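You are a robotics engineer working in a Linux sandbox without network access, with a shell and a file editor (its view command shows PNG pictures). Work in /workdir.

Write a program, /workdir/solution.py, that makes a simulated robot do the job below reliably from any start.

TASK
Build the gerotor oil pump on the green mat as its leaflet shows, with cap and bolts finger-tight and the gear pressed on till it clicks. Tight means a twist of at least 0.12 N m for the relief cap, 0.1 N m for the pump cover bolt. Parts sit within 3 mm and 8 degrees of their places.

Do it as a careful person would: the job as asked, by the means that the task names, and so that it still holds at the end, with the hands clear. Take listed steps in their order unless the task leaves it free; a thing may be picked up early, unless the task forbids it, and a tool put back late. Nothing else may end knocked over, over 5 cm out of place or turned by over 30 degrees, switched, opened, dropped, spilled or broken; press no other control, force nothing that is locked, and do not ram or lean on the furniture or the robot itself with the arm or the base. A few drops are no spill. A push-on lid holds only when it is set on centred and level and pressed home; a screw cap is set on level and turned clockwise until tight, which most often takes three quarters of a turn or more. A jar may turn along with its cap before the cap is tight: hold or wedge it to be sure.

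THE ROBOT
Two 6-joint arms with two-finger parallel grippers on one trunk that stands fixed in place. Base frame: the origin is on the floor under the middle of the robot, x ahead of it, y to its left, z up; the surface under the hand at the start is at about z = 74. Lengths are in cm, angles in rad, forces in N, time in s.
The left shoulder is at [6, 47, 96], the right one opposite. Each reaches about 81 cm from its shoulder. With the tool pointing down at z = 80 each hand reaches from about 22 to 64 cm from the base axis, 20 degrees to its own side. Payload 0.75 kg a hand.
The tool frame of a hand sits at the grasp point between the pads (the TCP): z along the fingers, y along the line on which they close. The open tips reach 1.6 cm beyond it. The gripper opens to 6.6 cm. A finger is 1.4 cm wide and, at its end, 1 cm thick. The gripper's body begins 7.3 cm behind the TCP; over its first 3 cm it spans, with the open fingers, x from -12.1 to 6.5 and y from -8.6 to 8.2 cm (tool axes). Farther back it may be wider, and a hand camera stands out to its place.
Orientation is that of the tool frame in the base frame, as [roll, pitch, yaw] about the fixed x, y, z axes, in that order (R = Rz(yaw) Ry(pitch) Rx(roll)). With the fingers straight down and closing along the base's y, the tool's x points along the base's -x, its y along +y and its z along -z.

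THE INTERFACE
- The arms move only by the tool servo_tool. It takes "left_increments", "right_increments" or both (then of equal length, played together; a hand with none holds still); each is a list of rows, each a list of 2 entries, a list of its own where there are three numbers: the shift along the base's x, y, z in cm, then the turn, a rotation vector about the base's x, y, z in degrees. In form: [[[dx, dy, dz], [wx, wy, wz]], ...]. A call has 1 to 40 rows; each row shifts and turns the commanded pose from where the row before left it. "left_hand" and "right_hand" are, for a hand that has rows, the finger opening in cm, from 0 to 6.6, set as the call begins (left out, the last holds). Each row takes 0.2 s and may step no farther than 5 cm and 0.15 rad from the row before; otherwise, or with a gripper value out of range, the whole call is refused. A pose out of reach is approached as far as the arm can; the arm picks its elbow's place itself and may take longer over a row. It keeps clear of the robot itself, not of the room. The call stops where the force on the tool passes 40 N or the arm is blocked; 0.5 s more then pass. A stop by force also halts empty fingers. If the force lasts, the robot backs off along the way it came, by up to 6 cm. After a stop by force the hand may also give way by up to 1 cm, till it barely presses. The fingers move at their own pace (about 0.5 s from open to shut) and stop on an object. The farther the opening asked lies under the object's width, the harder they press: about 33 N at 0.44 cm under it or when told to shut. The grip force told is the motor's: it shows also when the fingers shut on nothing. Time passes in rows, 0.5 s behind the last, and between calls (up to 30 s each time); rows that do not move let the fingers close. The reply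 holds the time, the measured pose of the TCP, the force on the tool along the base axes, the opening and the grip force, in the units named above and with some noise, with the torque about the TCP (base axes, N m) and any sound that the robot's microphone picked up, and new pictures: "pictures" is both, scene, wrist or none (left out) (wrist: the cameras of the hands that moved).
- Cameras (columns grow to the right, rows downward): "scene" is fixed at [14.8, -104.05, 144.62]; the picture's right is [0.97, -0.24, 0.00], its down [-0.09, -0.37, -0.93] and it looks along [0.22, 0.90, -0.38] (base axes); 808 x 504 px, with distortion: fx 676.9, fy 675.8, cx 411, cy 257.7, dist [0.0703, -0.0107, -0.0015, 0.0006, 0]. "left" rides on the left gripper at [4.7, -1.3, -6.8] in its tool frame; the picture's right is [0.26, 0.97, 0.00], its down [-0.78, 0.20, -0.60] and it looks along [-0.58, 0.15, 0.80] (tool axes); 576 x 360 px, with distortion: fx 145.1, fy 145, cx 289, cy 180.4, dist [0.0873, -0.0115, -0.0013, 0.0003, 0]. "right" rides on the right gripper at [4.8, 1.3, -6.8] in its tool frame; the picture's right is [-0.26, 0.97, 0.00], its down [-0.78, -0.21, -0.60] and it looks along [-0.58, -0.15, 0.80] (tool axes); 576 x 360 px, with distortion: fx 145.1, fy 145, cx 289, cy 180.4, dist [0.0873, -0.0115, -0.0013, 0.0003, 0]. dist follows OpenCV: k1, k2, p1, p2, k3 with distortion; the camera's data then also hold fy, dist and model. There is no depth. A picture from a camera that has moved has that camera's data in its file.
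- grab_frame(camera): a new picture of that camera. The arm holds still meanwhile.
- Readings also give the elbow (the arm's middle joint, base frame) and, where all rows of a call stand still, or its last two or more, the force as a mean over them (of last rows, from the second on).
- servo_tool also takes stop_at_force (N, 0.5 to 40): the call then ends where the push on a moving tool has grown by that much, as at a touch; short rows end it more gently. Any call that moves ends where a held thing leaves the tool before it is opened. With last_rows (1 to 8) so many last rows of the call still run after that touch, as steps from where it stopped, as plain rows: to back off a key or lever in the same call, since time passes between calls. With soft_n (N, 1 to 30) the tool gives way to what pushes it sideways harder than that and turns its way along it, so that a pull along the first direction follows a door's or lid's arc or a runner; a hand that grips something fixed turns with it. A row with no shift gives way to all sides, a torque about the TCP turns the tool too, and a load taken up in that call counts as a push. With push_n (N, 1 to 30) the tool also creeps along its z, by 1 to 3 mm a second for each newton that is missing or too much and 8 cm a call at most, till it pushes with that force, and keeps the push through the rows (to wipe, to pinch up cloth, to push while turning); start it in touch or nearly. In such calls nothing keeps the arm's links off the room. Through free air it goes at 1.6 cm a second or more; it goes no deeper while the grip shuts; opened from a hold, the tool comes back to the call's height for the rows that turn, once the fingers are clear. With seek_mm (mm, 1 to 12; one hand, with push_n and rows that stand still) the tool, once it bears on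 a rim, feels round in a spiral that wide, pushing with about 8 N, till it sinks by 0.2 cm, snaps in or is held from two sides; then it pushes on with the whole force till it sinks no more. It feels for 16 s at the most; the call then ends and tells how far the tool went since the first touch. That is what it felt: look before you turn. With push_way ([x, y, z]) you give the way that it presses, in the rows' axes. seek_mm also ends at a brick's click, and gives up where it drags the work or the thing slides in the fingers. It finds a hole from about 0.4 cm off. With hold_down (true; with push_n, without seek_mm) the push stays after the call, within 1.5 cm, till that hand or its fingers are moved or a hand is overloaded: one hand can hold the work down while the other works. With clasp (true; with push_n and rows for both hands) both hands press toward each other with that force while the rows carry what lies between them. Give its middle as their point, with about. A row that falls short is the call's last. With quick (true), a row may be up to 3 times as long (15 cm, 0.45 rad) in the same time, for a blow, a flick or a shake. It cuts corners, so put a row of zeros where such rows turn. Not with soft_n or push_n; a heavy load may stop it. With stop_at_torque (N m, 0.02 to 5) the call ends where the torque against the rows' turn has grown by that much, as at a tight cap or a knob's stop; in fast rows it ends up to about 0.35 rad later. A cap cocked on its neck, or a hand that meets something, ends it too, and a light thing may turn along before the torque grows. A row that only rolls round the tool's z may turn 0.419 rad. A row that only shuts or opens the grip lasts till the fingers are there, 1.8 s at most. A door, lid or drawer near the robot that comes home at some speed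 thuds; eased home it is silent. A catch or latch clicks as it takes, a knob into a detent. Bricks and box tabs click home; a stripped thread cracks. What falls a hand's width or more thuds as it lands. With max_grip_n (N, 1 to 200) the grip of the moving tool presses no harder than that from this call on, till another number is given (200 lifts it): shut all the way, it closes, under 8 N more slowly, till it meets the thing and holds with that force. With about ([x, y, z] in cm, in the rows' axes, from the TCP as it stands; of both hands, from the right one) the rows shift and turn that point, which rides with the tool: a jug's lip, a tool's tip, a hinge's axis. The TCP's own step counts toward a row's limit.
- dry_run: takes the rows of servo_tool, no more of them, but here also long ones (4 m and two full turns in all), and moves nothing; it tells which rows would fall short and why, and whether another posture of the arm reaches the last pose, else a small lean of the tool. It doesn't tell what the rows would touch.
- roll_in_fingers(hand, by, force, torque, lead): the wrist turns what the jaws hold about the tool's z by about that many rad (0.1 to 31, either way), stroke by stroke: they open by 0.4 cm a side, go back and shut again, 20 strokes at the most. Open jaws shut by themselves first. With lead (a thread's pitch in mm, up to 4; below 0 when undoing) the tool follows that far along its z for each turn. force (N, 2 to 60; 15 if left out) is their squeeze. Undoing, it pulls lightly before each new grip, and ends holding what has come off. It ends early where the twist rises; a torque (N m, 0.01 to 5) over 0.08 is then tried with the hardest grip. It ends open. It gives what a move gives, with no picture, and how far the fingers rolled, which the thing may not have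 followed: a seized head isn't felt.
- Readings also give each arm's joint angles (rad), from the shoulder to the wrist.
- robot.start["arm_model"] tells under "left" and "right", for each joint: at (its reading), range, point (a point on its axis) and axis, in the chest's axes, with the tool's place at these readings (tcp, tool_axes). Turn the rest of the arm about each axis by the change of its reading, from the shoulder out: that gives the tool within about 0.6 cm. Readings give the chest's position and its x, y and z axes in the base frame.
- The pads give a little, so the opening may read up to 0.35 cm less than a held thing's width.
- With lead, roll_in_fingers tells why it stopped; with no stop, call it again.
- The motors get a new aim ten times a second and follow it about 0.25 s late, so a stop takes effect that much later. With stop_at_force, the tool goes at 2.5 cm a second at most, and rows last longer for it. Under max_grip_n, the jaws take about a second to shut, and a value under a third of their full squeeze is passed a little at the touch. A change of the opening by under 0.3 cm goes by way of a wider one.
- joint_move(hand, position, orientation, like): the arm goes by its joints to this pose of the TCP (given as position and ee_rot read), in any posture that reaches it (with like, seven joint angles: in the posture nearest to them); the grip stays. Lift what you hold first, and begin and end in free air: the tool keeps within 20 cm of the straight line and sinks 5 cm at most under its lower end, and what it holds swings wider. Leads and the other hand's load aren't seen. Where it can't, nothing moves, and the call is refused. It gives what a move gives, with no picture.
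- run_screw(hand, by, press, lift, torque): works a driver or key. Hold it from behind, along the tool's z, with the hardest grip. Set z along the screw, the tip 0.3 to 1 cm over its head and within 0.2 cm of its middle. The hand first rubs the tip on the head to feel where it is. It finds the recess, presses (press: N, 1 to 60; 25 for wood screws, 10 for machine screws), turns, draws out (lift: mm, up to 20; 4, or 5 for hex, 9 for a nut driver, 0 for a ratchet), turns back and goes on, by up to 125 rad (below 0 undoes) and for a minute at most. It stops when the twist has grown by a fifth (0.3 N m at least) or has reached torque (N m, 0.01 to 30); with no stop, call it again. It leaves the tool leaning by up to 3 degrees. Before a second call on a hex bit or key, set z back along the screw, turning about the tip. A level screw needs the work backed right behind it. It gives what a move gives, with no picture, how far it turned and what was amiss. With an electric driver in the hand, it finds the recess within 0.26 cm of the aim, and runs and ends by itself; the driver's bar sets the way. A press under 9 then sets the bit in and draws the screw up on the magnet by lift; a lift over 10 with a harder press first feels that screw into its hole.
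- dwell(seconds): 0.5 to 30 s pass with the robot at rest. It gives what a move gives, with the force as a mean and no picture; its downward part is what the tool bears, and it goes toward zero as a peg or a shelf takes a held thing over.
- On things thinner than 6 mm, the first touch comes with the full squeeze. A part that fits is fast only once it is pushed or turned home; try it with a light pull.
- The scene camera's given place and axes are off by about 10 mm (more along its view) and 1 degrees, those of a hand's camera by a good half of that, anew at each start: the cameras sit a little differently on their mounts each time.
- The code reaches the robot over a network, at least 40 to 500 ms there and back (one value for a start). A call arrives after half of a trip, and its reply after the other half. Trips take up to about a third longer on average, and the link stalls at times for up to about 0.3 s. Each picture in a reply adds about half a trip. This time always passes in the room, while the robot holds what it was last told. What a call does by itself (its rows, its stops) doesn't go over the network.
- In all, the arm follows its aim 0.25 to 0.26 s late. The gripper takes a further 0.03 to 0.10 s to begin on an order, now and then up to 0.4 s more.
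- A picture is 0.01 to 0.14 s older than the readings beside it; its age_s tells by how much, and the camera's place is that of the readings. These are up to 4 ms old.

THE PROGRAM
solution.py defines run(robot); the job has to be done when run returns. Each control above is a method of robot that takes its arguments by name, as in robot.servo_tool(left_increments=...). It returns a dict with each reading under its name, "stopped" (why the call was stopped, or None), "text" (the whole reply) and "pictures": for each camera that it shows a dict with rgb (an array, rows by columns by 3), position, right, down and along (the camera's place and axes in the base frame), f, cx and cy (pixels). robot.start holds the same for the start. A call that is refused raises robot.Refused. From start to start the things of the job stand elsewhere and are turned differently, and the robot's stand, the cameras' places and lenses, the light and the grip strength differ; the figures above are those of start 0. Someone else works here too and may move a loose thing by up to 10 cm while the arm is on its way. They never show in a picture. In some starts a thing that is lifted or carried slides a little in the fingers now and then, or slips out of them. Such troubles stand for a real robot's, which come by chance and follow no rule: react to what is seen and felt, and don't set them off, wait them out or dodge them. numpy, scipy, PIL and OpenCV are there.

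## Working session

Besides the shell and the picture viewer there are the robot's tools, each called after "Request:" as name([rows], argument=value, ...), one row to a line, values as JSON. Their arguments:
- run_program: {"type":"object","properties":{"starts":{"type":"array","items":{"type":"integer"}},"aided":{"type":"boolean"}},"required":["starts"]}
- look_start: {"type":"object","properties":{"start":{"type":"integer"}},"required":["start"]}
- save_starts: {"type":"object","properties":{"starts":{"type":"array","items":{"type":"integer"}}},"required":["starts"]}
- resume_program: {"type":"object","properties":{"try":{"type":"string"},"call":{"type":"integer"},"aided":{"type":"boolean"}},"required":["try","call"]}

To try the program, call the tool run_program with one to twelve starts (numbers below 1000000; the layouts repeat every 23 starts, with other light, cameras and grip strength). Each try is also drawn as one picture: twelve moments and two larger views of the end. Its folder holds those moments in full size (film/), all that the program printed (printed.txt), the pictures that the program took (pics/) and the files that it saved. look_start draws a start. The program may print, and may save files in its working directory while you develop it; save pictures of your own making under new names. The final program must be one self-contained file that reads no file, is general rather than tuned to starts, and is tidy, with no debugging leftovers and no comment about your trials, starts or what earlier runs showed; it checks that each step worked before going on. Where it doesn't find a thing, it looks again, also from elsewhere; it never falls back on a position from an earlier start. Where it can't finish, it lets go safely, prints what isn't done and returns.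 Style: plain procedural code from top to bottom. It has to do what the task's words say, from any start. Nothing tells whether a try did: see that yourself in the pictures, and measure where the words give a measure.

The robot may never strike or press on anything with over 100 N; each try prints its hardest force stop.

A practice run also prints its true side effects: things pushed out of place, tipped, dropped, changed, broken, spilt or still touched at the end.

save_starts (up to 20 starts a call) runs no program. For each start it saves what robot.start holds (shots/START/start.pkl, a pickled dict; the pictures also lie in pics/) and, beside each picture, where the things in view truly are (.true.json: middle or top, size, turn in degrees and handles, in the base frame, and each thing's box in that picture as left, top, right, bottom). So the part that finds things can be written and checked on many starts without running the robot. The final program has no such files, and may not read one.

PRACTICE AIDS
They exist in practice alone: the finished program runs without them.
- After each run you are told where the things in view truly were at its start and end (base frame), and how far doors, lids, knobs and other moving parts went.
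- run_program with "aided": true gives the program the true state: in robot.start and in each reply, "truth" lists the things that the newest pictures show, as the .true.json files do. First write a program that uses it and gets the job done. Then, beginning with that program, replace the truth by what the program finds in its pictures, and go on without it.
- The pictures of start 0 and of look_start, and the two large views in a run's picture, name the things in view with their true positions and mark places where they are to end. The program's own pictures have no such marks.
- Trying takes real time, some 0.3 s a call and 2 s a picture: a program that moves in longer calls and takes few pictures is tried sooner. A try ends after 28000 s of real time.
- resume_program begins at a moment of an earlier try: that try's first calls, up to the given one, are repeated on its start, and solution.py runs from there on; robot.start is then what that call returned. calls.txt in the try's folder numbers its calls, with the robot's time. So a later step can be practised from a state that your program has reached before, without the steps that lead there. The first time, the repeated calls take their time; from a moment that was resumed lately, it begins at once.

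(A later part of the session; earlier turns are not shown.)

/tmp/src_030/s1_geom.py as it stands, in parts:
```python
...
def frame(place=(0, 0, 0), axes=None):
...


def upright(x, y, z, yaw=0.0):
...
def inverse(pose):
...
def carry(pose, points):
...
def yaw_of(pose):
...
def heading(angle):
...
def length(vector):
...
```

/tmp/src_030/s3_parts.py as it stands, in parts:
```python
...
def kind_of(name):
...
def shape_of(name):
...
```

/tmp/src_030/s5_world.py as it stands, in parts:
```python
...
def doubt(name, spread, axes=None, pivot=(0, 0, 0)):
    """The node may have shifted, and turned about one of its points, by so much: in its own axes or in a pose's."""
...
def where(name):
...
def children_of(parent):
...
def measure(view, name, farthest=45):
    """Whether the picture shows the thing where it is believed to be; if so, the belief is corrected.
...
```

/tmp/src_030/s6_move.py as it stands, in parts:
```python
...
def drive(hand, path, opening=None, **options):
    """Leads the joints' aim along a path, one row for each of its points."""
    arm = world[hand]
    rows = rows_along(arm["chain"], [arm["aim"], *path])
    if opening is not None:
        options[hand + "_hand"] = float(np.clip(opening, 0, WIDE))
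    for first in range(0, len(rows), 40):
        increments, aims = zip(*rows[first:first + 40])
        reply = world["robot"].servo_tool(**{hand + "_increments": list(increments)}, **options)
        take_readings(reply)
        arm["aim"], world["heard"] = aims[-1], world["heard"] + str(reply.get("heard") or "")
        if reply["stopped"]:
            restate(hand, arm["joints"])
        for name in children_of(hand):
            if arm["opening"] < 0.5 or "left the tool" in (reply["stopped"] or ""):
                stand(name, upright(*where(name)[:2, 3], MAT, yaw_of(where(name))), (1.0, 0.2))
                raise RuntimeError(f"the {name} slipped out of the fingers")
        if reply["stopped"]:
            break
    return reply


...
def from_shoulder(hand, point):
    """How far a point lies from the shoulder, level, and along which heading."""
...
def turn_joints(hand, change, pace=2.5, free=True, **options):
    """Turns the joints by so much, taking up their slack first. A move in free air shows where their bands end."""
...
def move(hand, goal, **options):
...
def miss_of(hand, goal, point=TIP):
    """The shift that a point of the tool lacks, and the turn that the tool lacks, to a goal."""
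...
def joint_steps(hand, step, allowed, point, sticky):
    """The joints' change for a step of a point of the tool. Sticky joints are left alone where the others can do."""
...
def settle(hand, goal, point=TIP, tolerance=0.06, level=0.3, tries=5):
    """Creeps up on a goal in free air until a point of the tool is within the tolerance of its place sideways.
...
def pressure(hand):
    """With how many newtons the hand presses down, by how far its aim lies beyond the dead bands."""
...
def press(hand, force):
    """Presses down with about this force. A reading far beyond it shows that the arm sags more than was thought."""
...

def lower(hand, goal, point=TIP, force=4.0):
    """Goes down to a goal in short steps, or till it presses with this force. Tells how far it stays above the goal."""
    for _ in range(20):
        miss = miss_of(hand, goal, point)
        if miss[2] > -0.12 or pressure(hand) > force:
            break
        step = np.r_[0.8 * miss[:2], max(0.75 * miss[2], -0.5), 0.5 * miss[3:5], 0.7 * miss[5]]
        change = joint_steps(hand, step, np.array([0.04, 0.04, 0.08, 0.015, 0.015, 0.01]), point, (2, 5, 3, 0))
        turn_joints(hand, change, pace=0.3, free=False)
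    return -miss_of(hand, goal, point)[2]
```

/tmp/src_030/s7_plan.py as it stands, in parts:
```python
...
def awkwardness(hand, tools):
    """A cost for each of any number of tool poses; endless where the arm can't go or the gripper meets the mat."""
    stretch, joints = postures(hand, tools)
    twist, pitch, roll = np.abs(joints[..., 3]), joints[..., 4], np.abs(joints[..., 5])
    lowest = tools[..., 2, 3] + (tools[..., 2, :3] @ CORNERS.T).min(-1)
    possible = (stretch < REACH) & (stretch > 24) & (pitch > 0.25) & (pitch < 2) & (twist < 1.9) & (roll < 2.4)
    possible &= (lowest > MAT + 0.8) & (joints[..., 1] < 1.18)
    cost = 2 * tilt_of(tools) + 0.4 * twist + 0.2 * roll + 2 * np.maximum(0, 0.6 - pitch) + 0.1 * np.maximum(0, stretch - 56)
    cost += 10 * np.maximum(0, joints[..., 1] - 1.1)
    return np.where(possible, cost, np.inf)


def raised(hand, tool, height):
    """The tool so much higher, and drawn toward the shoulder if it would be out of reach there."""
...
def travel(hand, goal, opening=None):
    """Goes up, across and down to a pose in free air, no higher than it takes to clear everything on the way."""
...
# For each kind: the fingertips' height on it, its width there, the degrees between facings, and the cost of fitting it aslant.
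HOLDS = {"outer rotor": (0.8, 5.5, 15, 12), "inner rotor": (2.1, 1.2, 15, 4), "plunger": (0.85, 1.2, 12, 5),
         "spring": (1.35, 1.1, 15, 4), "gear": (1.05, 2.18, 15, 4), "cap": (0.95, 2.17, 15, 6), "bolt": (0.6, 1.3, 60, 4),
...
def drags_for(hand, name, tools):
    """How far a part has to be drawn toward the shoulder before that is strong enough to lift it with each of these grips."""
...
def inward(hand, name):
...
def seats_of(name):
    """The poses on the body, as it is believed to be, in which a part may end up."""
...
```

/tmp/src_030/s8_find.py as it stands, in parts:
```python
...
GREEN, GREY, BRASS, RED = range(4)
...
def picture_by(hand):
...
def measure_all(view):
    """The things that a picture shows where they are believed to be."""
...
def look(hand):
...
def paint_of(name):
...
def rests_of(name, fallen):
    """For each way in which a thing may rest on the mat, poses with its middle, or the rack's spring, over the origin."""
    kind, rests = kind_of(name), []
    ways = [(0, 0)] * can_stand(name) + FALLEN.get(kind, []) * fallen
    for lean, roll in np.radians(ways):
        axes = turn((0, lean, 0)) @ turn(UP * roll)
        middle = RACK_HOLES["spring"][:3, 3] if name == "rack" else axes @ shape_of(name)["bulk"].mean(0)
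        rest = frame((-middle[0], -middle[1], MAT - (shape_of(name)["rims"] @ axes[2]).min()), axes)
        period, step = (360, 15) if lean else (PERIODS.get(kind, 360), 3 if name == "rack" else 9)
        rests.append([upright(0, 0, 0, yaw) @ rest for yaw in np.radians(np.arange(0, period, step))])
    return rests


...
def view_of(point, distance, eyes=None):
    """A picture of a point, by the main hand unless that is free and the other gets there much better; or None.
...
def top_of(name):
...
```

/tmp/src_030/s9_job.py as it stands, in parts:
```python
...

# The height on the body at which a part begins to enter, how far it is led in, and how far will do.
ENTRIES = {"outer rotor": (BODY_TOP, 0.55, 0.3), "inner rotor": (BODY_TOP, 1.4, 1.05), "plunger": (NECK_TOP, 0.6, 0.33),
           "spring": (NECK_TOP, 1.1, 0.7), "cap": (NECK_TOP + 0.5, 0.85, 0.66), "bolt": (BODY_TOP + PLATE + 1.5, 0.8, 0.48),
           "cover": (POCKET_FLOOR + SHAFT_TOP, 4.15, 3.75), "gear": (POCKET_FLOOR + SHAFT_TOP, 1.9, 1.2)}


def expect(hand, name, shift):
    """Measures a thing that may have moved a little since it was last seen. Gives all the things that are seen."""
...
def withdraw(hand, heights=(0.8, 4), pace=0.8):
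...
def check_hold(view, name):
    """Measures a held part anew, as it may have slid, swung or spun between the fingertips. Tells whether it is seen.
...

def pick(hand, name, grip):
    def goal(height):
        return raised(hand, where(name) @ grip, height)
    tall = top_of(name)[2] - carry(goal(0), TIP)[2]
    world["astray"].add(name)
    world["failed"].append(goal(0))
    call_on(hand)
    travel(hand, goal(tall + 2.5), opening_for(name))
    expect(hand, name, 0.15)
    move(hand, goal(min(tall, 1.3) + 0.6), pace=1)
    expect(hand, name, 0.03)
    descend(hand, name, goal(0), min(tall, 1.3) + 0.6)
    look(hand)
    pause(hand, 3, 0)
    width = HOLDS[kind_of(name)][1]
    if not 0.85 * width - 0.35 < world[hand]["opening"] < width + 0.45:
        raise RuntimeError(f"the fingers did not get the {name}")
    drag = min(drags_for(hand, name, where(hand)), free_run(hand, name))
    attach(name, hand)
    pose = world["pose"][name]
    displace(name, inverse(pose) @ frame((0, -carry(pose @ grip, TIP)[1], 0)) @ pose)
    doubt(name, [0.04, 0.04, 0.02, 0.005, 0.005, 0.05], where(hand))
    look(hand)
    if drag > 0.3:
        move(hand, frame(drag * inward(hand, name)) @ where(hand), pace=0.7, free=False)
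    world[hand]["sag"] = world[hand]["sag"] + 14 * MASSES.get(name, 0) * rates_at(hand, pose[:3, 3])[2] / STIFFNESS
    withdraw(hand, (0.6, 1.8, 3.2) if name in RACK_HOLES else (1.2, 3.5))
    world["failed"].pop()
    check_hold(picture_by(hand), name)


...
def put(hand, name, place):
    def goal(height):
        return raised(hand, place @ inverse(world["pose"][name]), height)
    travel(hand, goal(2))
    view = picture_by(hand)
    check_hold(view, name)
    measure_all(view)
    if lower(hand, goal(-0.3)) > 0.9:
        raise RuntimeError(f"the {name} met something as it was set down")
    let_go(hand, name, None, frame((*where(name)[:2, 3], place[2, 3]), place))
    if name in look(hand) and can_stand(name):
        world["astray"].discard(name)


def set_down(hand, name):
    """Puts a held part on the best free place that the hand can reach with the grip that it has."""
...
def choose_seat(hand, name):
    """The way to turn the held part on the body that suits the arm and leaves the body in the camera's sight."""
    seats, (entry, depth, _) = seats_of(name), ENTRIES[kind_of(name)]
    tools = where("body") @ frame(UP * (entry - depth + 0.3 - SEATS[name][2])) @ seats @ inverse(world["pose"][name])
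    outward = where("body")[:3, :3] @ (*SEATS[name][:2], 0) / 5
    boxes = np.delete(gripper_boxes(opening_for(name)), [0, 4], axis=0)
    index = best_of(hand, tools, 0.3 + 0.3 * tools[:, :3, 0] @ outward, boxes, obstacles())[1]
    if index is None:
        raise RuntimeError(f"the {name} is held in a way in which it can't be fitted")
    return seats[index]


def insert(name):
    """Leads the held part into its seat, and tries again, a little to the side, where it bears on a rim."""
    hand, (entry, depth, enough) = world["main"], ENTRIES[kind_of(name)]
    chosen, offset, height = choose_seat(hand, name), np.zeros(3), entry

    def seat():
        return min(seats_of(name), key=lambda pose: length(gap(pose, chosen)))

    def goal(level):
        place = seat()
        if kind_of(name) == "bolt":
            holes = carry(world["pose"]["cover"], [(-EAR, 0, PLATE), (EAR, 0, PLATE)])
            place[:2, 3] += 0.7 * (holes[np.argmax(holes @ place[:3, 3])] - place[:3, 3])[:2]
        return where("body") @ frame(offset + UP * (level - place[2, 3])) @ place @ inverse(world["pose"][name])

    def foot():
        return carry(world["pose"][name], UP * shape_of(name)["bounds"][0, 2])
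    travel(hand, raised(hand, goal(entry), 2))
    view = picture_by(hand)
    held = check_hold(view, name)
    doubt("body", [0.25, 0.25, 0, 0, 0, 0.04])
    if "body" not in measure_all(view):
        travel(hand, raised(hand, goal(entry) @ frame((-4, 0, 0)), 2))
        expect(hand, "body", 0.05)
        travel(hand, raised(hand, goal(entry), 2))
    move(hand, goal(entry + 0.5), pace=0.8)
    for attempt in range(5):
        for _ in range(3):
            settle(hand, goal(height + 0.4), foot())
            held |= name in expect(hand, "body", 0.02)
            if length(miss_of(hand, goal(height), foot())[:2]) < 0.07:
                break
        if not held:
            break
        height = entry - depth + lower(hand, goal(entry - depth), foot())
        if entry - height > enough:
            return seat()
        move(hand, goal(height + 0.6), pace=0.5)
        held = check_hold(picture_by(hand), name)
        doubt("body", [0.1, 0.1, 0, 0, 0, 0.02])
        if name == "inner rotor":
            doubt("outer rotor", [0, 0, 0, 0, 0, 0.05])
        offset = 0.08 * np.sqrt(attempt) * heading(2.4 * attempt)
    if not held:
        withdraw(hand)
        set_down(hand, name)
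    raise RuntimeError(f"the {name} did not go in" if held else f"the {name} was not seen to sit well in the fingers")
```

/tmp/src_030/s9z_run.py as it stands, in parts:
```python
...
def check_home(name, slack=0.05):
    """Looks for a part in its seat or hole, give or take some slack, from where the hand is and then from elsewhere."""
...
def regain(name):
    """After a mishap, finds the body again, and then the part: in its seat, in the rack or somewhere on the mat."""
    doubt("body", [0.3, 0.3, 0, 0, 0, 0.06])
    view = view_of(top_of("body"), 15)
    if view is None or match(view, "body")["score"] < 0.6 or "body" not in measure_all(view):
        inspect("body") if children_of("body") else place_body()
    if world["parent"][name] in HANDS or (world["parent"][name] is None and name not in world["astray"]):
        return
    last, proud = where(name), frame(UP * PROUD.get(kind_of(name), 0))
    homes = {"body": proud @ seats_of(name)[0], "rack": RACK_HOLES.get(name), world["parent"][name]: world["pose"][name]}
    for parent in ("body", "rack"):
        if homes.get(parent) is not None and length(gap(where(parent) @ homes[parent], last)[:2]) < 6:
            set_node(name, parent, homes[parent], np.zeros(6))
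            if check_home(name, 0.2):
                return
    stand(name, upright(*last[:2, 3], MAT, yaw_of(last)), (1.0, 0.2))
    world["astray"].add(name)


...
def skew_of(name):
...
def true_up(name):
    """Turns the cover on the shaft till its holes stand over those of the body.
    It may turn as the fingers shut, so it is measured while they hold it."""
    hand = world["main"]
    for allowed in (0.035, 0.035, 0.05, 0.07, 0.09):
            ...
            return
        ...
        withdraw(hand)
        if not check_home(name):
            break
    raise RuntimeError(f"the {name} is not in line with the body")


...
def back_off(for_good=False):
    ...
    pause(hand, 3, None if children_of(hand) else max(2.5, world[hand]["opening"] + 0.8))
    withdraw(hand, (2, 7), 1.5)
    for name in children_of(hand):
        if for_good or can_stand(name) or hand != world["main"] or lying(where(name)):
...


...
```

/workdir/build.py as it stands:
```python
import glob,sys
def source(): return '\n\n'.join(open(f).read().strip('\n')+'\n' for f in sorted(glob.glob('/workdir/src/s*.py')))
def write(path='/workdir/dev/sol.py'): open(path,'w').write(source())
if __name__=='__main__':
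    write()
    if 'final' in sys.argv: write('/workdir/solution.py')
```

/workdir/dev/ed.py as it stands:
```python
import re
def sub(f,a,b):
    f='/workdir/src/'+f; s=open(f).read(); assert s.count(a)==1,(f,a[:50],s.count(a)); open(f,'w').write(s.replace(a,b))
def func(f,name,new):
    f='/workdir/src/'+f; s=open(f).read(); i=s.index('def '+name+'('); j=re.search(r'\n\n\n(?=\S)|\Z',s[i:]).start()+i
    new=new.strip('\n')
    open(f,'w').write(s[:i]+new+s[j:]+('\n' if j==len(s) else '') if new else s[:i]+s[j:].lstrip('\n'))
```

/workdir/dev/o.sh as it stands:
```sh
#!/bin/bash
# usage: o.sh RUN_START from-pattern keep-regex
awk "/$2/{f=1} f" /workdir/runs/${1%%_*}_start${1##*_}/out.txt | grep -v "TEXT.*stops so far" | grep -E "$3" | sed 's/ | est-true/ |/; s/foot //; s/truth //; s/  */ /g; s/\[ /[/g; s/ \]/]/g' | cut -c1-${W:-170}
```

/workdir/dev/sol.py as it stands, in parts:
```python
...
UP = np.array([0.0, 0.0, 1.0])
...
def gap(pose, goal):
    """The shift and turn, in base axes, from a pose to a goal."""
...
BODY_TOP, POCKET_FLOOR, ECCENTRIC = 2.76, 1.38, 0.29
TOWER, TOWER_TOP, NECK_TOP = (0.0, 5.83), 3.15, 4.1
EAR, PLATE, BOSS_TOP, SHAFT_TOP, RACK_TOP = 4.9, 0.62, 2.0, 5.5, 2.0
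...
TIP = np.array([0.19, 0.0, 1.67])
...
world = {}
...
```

```bash
cd /workdir/dev; export OMP_NUM_THREADS=1 OPENBLAS_NUM_THREADS=1; python3 mv3.py 030_940 right 119 132; W=170 ./o.sh 030_940 "survey" "^#|main|body \[" | head -30
```

```text
119 199.2 aim [ -758   772  1195   571  1067 -1740] aim-j [ -2 -66 -12   6   0   0] stretch 53.18 53.00 F [0.1, -0.2, -11.6]
120 203.0 aim [ -758   772  1195   571  1067 -1740] aim-j [ -2 -65  -7   8  -3  -1] stretch 53.18 53.08 F [4.0, 3.3, -11.3]
121 204.2 aim [ -753   700  1170   545  1147 -1678] aim-j [  3 -65 -17   5   2   2] stretch 53.55 53.31 F [0.2, 0.6, -11.9]
122 209.2 aim [-913 1073  535 -317  936  473] aim-j [ -1 -20 -13 -14 -11   9] stretch 59.70 59.63 F [-18.2, -22.9, -2.2]
123 210.8 aim [-906 1172  555 -356  828  513] aim-j [  2 -14 -14 -12 -10   0] stretch 59.59 59.51 F [-14.3, -16.5, 1.2]
124 211.6 aim [-906 1172  555 -356  828  513] aim-j [  2 -12 -18 -12  -4  -1] stretch 59.59 59.49 F [-11.5, -15.7, 0.7]
125 212.9 aim [-913 1180  555 -356  812  513] aim-j [ -3  -5 -11  -9 -18  -2] stretch 59.59 59.53 F [-22.4, -29.7, 4.0]
126 213.9 aim [-914 1188  555 -356  811  513] aim-j [ -2   4 -14  -8  -3  -2] stretch 59.59 59.51 F [-6.9, -10.0, 4.6]
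127 214.9 aim [-911 1144  557 -357  807  512] aim-j [  2 -41 -23  -8   4  -4] stretch 59.58 59.45 F [14.4, 18.5, -6.2]
128 216.1 aim [-911 1144  557 -357  807  512] aim-j [  1 -40 -27  -7   7  -6] stretch 59.58 59.42 F [12.9, 16.6, -7.2]
129 217.1 aim [-911 1090  553 -347  841  499] aim-j [  1 -93 -16  -8  -6  -7] stretch 59.60 59.51 F [5.3, 6.5, -14.8]
130 218.4 aim [-912 1183  561 -330  862  496] aim-j [0 0 0 0 0 0] stretch 59.55 59.55 F [0.7, 0.7, -0.8]
131 219.2 aim [-912 1183  561 -330  862  496] aim-j [ 0 -3 -4 -2 -1 -1] stretch 59.55 59.53 F [-1.5, -3.3, 2.4]
132 220.2 aim [-910 1122  554 -337  854  494] aim-j [  1 -61  -4  -8 -13  -6] stretch 59.59 59.57 F [-7.9, -8.7, -8.2]
# survey @0
 body [54.3, -13.9, 76.0] yaw 102.0 tilt 0 [74.0, 78.1] | [-0.14 -1.14 0.05] yaw -0.6 lean 0.0 
# choose_arm @47
 main left
# inspect body @47
 body [54.3, -13.9, 76.0] yaw 102.0 tilt 0 [74.0, 78.1] | [-0.1 -1.07 0.05] yaw -0.6 lean 0.0 
# inspect outer rotor @51
# pick left outer rotor [0. -0.2 2.5]t0 @55
# put left outer rotor [40.1 0.7 74.]t0 @81
# inspect body @96
 body [54.3, -13.9, 76.0] yaw 102.0 tilt 0 [74.0, 78.1] | [-0.09 -1.14 0.05] yaw -0.6 lean 0.0 
# pick right body [-1.7 2.9 3.3]t33 @103
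 in hand body [1.03 3.29 3.26] axis [-0.54 -0. -0.84] w 1.4
 body [54.5, -14.2, 79.6] yaw 96.0 tilt 0 [77.5, 81.7] | [-0.05 -1.12 0.04] yaw -0.8 lean 0.1 
 in hand body [1.03 3.29 3.26] axis [-0.54 -0. -0.84] w 1.4
 body [54.5, -14.2, 79.6] yaw 96.0 tilt 0 [77.5, 81.7] | [-0.05 -1.12 0.04] yaw -0.8 lean 0.1 
# put right body [42.3 12.1 74.]t0 @119
 in hand body [1.05 3.3 3.26] axis [-0.54 0. -0.84] w 1.4
 body [42.6, 11.7, 77.7] yaw -150.0 tilt 0 [75.6, 79.8] | [0.11 -0.64 0.22] yaw -0.7 lean 0.3 
# back_off @126
# back_off @131
# back_off @135
# back_off @139
# back_off @143
# back_off @148
# back_off @153
# back_off @157
# back_off @161
# back_off @165
# back_off @169
```

```bash
cd /workdir/dev; python3 - <<'EOF'
from ed import *
sub('s7_plan.py','''    cost += 10 * np.maximum(0, joints[..., 1] - 1.1)
''','''    cost += 10 * np.maximum(0, joints[..., 1] - 1.1) + 60 * np.maximum(0, joints[..., 1] - 1.14)
''')
sub('s7_plan.py','"outer rotor": (0.8, 5.5, 15, 12)','"outer rotor": (0.9, 5.5, 15, 12)')
func('s6_move.py','lower','''
def lower(hand, goal, point=TIP, force=4.0):
    """Goes down to a goal in short steps, or till it presses with this force. Tells how far it stays above the goal.
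    At each step the shoulder lags the wrist a little, which would carry the tool outward."""
    drift = 0.06 * heading(from_shoulder(hand, goal[:3, 3])[1])
    for _ in range(20):
        miss = miss_of(hand, goal, point)
        if miss[2] > -0.12 or pressure(hand) > force:
            break
        step = np.r_[0.8 * miss[:2] - drift[:2], max(0.75 * miss[2], -0.5), 0.5 * miss[3:5], 0.7 * miss[5]]
        change = joint_steps(hand, step, np.array([0.04, 0.04, 0.08, 0.015, 0.015, 0.01]), point, (2, 5, 3, 0))
        turn_joints(hand, change, pace=0.3, free=False)
    return -miss_of(hand, goal, point)[2]
''')
sub('s9_job.py','''# The height on the body at which a part begins to enter, how far it is led in, and how far will do.
ENTRIES = {"outer rotor": (BODY_TOP, 0.55, 0.3), "inner rotor": (BODY_TOP, 1.4, 1.05), "plunger": (NECK_TOP, 0.6, 0.33),
           "spring": (NECK_TOP, 1.1, 0.7), "cap": (NECK_TOP + 0.5, 0.85, 0.66), "bolt": (BODY_TOP + PLATE + 1.5, 0.8, 0.48),
           "cover": (POCKET_FLOOR + SHAFT_TOP, 4.15, 3.75), "gear": (POCKET_FLOOR + SHAFT_TOP, 1.9, 1.2)}
''','''# The height on the body at which a part begins to enter, how far it is led in, how far will do,
# and by how much the camera misjudges the held part along the tool's x.
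ENTRIES = {"outer rotor": (BODY_TOP, 0.55, 0.3, 0.05), "inner rotor": (BODY_TOP, 1.4, 1.05, 0.0),
           "plunger": (NECK_TOP, 0.6, 0.33, -0.05), "spring": (NECK_TOP, 1.1, 0.7, -0.05),
           "cap": (NECK_TOP + 0.5, 0.85, 0.66, -0.05), "bolt": (BODY_TOP + PLATE + 1.5, 0.8, 0.48, -0.04),
           "cover": (POCKET_FLOOR + SHAFT_TOP, 4.15, 3.75, 0.03), "gear": (POCKET_FLOOR + SHAFT_TOP, 1.9, 1.2, -0.05)}
# Where the aim lies at each try, along the tool's x and y.
PROBES = [(0, 0), (0, 0), (-0.12, 0), (0.12, 0), (0, 0.13), (0, -0.13)]
''')
func('s9_job.py','descend','''
def blocked(hand, goal, short):
    """Goes down to a goal. Tells whether the hand stays so much short of it, even with more force than sticking joints take."""
    return lower(hand, goal) > short and lower(hand, goal, force=8) > short


def descend(hand, name, goal, hover):
    """Lowers the open fingers round a part. They come down anew if the arm has sunk or strayed from the goal."""
    for _ in range(3):
        settle(hand, raised(hand, goal, hover), tolerance=0.1)
        if blocked(hand, goal, 0.35):
            raise RuntimeError(f"the fingers met something on their way to the {name}")
        press(hand, 0)
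        view = picture_by(hand)
        miss = miss_of(hand, goal)
        if abs(miss[2]) < 0.23 and length(miss[:2]) < 0.25:
            break
    return view
''')
sub('s9_job.py','''    descend(hand, name, goal(0), min(tall, 1.3) + 0.6)
    look(hand)
''','''    measure_all(descend(hand, name, goal(0), min(tall, 1.3) + 0.6))
''')
sub('s9_job.py','if lower(hand, goal(-0.3)) > 0.9:','if blocked(hand, goal(-0.3), 0.9):')
sub('s9_job.py','seats, (entry, depth, _) = seats_of(name), ENTRIES[kind_of(name)]','seats, (entry, depth, _, _) = seats_of(name), ENTRIES[kind_of(name)]')
func('s9_job.py','insert','''
def insert(name):
    """Leads the held part into its seat, and tries again, a little to the side, where it bears on a rim."""
    hand, (entry, depth, enough, bias) = world["main"], ENTRIES[kind_of(name)]
    chosen, offset, height = choose_seat(hand, name), np.zeros(3), entry
    partner = {"inner rotor": "outer rotor", "bolt": "cover"}.get(kind_of(name))

    def seat():
        return min(seats_of(name), key=lambda pose: length(gap(pose, chosen)))

    def goal(level):
        place = seat()
        if partner == "cover":
            holes = carry(world["pose"]["cover"], [(-EAR, 0, PLATE), (EAR, 0, PLATE)])
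            place[:2, 3] += 0.9 * (holes[np.argmax(holes @ place[:3, 3])] - place[:3, 3])[:2]
        return where("body") @ frame(UP * (level - place[2, 3])) @ place @ inverse(world["pose"][name]) @ frame(offset)

    def foot():
        return carry(world["pose"][name], UP * shape_of(name)["bounds"][0, 2])

    def too_low():
        return name in ("outer rotor", "plunger") and carry(inverse(world["pose"][name]), TIP)[2] < enough + 0.15
    travel(hand, raised(hand, goal(entry), 2))
    view = picture_by(hand)
    held = check_hold(view, name)
    doubt("body", [0.25, 0.25, 0, 0, 0, 0.04])
    if "body" not in measure_all(view):
        travel(hand, raised(hand, goal(entry) @ frame((-4, 0, 0)), 2))
        expect(hand, "body", 0.05)
        travel(hand, raised(hand, goal(entry), 2))
    move(hand, goal(entry + 0.5), pace=0.8)
    for x, y in PROBES:
        offset = np.array([x + bias, y, 0])
        for _ in range(3):
            settle(hand, goal(height + 0.4), foot())
            held |= name in expect(hand, "body", 0.02)
            if length(miss_of(hand, goal(height), foot())[:2]) < 0.07:
                break
        held &= not too_low()
        if not held:
            break
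        height = entry - depth + lower(hand, goal(entry - depth), foot())
        if entry - height > enough:
            return seat()
        move(hand, goal(height + 0.6), pace=0.5)
        view = picture_by(hand)
        if paint_of(name) == GREY:
            doubt(name, [0, 0, 0, 0, 0.06, 0], where(hand), carry(inverse(world["pose"][name]), TIP))
        held = check_hold(view, name)
        if partner:
            doubt(partner, [0, 0, 0, 0, 0, 0.06])
            measure(view, partner)
        doubt("body", [0.1, 0.1, 0, 0, 0, 0.02])
    if not held:
        withdraw(hand)
        set_down(hand, name)
    raise RuntimeError(f"the {name} did not go in" if held else f"the {name} was not seen to sit well in the fingers")
''')
sub('s9z_run.py','''        if not check_home(name):
            raise RuntimeError(f"the {name} is not seen in its seat")
''','''        if name == "bolt 1" and abs(skew_of("cover")) > 0.045:
            true_up("cover")
        if not check_home(name):
            raise RuntimeError(f"the {name} is not seen in its seat")
''')
sub('s9z_run.py','''    withdraw(hand, (2, 7), 1.5)
''','''    for name in children_of(hand):
        draw_in(hand, name, drags_for(hand, name, where(hand)))
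    withdraw(hand, (2, 7), 1.5)
''')
sub('s9_job.py','''    if drag > 0.3:
        move(hand, frame(drag * inward(hand, name)) @ where(hand), pace=0.7, free=False)
''','''    draw_in(hand, name, drag)
''')
sub('s9_job.py','''def pick(hand, name, grip):''','''def draw_in(hand, name, distance):
    if distance > 0.3:
        move(hand, frame(distance * inward(hand, name)) @ where(hand), pace=0.7, free=False)


def pick(hand, name, grip):''')
sub('s8_find.py','''    """For each way in which a thing may rest on the mat, poses with its middle, or the rack's spring, over the origin."""
''','''    """For each way in which a thing may rest on the mat, poses with its middle, or the rack's spring, over the origin.
    A body with parts on it looks much the same from both ends, and is taken not to have been turned round."""
''')
sub('s8_find.py','''        rests.append([upright(0, 0, 0, yaw) @ rest for yaw in np.radians(np.arange(0, period, step))])
''','''        yaws = yaw_of(where(name)) + np.linspace(-1.2, 1.2, 17) if children_of(name) else np.radians(range(0, period, step))
        rests.append([upright(0, 0, 0, yaw) @ rest for yaw in yaws])
''')
sub('s9z_run.py','''    view = view_of(top_of("body"), 15)
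''','''    view = view_of(top_of("body"), 15)
    if world["parent"]["cover"] == "body":
        doubt("cover", [0, 0, 0, 0, 0, 0.03])
''')
EOF
python3 ../build.py; cd ..; python3 dev/lint.py | grep -v "in top"; grep -n "descend(" src/*.py
```

```text
unused set()
lines 2246 long []
src/s9_job.py:33:def descend(hand, name, goal, hover):
src/s9_job.py:83:    measure_all(descend(hand, name, goal(0), min(tall, 1.3) + 0.6))
src/s9z_run.py:96:    descend(hand, name, over_head(hand, name), 1.8)
```

```bash
cd /workdir/dev; export OMP_NUM_THREADS=1 OPENBLAS_NUM_THREADS=1; python3 - <<'EOF'
from ed import *
sub('s9_job.py','''        view = picture_by(hand)
        miss = miss_of(hand, goal)
        if abs(miss[2]) < 0.23 and length(miss[:2]) < 0.25:
            break
    return view
''','''        look(hand)
        miss = miss_of(hand, goal)
        if abs(miss[2]) < 0.23 and length(miss[:2]) < 0.25:
            break
''')
sub('s9_job.py','measure_all(descend(hand, name, goal(0), min(tall, 1.3) + 0.6))','descend(hand, name, goal(0), min(tall, 1.3) + 0.6)')
EOF
python3 ../build.py; cat mock.py | head -60; (Q=1 timeout 500 python3 mock.py 0:12 > /tmp/m1.txt 2>&1 &) ; Q=1 timeout 500 python3 mock.py 12:23 > /tmp/m2.txt 2>&1; sleep 20; cat /tmp/m1.txt /tmp/m2.txt | cut -c1-200 | grep -v "^  \|Trace"
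```

```text
"""kinematic mock of the planner: no robot, no vision"""
from lay import *
import os
LOG=[]
def _move(hand,goal,opening=None,**k):
    j=sol.joints_for(hand,goal)
    if j is None: raise RuntimeError(f'{hand} unreachable {goal[:3,3]}')
    a=world[hand]
    if opening is not None: a['opening']=opening
    pts=obstacles(M['skip']); r=min(room_round(forward(a['chain'],q+a['error'])[0],gripper_boxes(a['opening']),pts) for q in np.linspace(a['joints'],j,12))
    if r<.05: LOG.append(f'!room {r:.2f} {M["now"]} at {goal[:3,3].round()}')
    a['joints']=a['aim']=j
M={'skip':[],'now':''}
def _lower(hand,goal,point=TIP,force=4):
    world[hand]['joints']=sol.joints_for(hand,goal); return 0.
def _pause(hand,rows=1,opening=None,**k):
    if opening is not None: world[hand]['opening']=opening if opening else HOLDS[kind_of(M['now'])][1]-.1
    return {}
def _inspect(n):
    M['skip']=[]; M['now']=n
    v=view_of(top_of(n),12) or view_of(top_of(n),17)
    if not v: LOG.append('!no view '+n)
_pick=sol.pick
def pick(h,n,g):
    M['mover']-=world['parent'][n] is None
    if M['mover']==0:
        M['mover']=-1; P,half=world['mat']
        for _ in range(200):
            Q=frame(M['R'].uniform(6,10)*heading(M['R'].uniform(0,7)))@where(n)@upright(0,0,0,M['R'].normal(0,.1))
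            if clearances(n,Q[None],points_on(standing([n])))[0]>1.2 and (np.abs(carry(inverse(P),Q[:3,3])[:2])<half-3).all() and min(from_shoulder(x,Q[:3,3])[0] for x in HANDS)<72.5:
                world['pose'][n]=Q; LOG.append('MOVED '+n); raise RuntimeError('moved')
    M['now']=n; M['skip']=[n,world['parent'][n]]; LOG.append(f"{n[:3]}{n[-1] if 'bolt' in n else ''}:{h[0]}{np.degrees(tilt_of(where(n)@g)):.0f}"+(f"[{drags_for(h,n,where(n)@g):.1f}/{free_run(h,n):.1f}]" if drags_for(h,n,where(n)@g)>0 else '')); _pick(h,n,g)
_put=sol.put
def put(h,n,p): LOG[-1]+='>'; _put(h,n,p); world['pose'][n]=frame((*M['R'].normal(0,.25,2),0))@world['pose'][n]@upright(0,0,0,M['R'].normal(0,.05))
sol.pick=pick; sol.put=put
sol.move=_move; sol.lower=_lower; sol.pause=_pause; sol.inspect=_inspect
sol.settle=lambda h,g,*a,**k:None
sol.press=lambda *a,**k:None
sol.picture_by=lambda h:{'hand':h}
sol.measure=lambda *a:True
sol.check_hold=lambda *a:True
sol.restate=lambda *a:None; sol.descend=lambda h,n,g,x:_lower(h,g)
sol.prominence=lambda *a:1
def scatter(k):
    R=np.random.default_rng(k); u=R.random()
    rack=upright(30,8.9,74,-np.pi/4) if u<.07 else upright(50.8,12.1,74,-.75*np.pi) if u<.14 and k>=5000 else upright(R.choice([32.5,37.5,42.5]),.1+5*R.integers(6),74,-np.pi/2)
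    for n in THINGS: world['pose'].pop(n,None)
    set_node('rack',None,rack,np.full(6,.01))
    for n,h in RACK_HOLES.items(): set_node(n,'rack',h,np.full(6,.01))
    for n,(a,b,c,d) in {'body':(13,32,9,28),'outer rotor':(-3,20,7,30),'cover':(-3,20,10,30),'gear':(-3,34,-4,31),'cap':(-3,35,-5,31.6),'plunger':(-3,35,-5,31.6)}.items():
        while 1:
            P=rack@upright(R.uniform(a,b),R.uniform(c,d),0,R.uniform(-3.2,3.2)); o=[x for x in standing() if x!='rack' and x not in RACK_HOLES]
            if clearances(n,P[None],points_on(['rack']))[0]>.8 and abs(carry(inverse(rack),P[:3,3])[1])>1.7 and (not o or clearances(n,P[None],points_on(o))[0]>2.7) and all(length(P[:2,3]-where(x)[:2,3])>5 for x in o) and min(from_shoulder(h,P[:3,3])[0] for h in HANDS)<72.5: break
        set_node(n,None,P,np.full(6,.01))
    outline_mat(carry(where('rack'),[(x,y,0) for x in (-6.5,35.5) for y in (-6,33)]*2))
def again(f,*a):
    for i in range(4):
        try: return f(*a)
        except RuntimeError as e:
            if i==3 or children_of(world['main']): raise
IndexError: list index out of range
IndexError: list index out of range
```

```bash
cd /workdir/dev; cat /tmp/m1.txt /tmp/m2.txt | cut -c1-200 | head -30; sed -n 60,100p mock.py
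```

```text
Traceback (most recent call last):
  File "/workdir/dev/mock.py", line 80, in <module>
    ims=[i for i in [build(k) for k in ks] if i is not None][:24]; ims+=[ims[0]*0]*(-len(ims)%6)
                                                                         ~~~^^^
IndexError: list index out of range
Traceback (most recent call last):
  File "/workdir/dev/mock.py", line 80, in <module>
    ims=[i for i in [build(k) for k in ks] if i is not None][:24]; ims+=[ims[0]*0]*(-len(ims)%6)
                                                                         ~~~^^^
IndexError: list index out of range
            if i==3 or children_of(world['main']): raise
            if str(e)!='moved': LOG.append('?'+str(e)[-22:])
def build(k,prep=None):
    LOG.clear(); load(k%23); M['R']=np.random.default_rng(k)
    if k>=1000: scatter(k)
    if k>=23:
        for h in HANDS: world[h]['error']=M['R'].normal(0,1,6)*np.radians([1.5,1,1.5,4,2,3])*.7
    R=M['R']
    if k>=23: outline_mat(carry(where('rack'),[(x,y,0) for x in (-7.2+R.normal(0,.15),36.1+R.normal(0,.25)) for y in (-6+R.normal(0,.3),33+R.normal(0,.3))]*2))
    M['mover']=R.integers(1,5) if os.environ.get('MOVE') else -1
    if prep: prep()
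    t=time.time(); choose_arm(); LOG.append(world['main']); ims=[top(k%23,3.0,(230,255))]
    try:
        call_on(world['main']); again(sol.place_body); ims.append(top(k%23,3.0,(230,255)))
        for n in SEATS:
            again(sol.fetch,n); M['skip']=['body']+children_of('body'); seat=sol.insert(n); LOG[-1]+='/%.1f'%postures(world['main'],where(world['main']))[1][3]; sol.let_go(world['main'],n,'body',seat)
    except RuntimeError as e: LOG.append('!! '+str(e))
    if '!' in ''.join(LOG) or '?' in ''.join(LOG) or not os.environ.get('Q'): print(k,' '.join(LOG),'%.0fs'%(time.time()-t)); return ims[0 if k>=1000 else -1]
if __name__=='__main__':
    ks=[k for a in sys.argv[1:] for k in (range(*map(int,a.split(':'))) if ':' in a else [int(a)])]
    ims=[i for i in [build(k) for k in ks] if i is not None][:24]; ims+=[ims[0]*0]*(-len(ims)%6)
    cv2.imwrite('../v/m%d.png'%ks[0],np.vstack([np.hstack(ims[i:i+6]) for i in range(0,len(ims),6)])[...,::-1])
```

```bash
cd /workdir; cat solution.py
```

```text
import sys; sys.path.insert(0,'/workdir/dev')
import tracer as T
def run(robot): T.go(robot)
```

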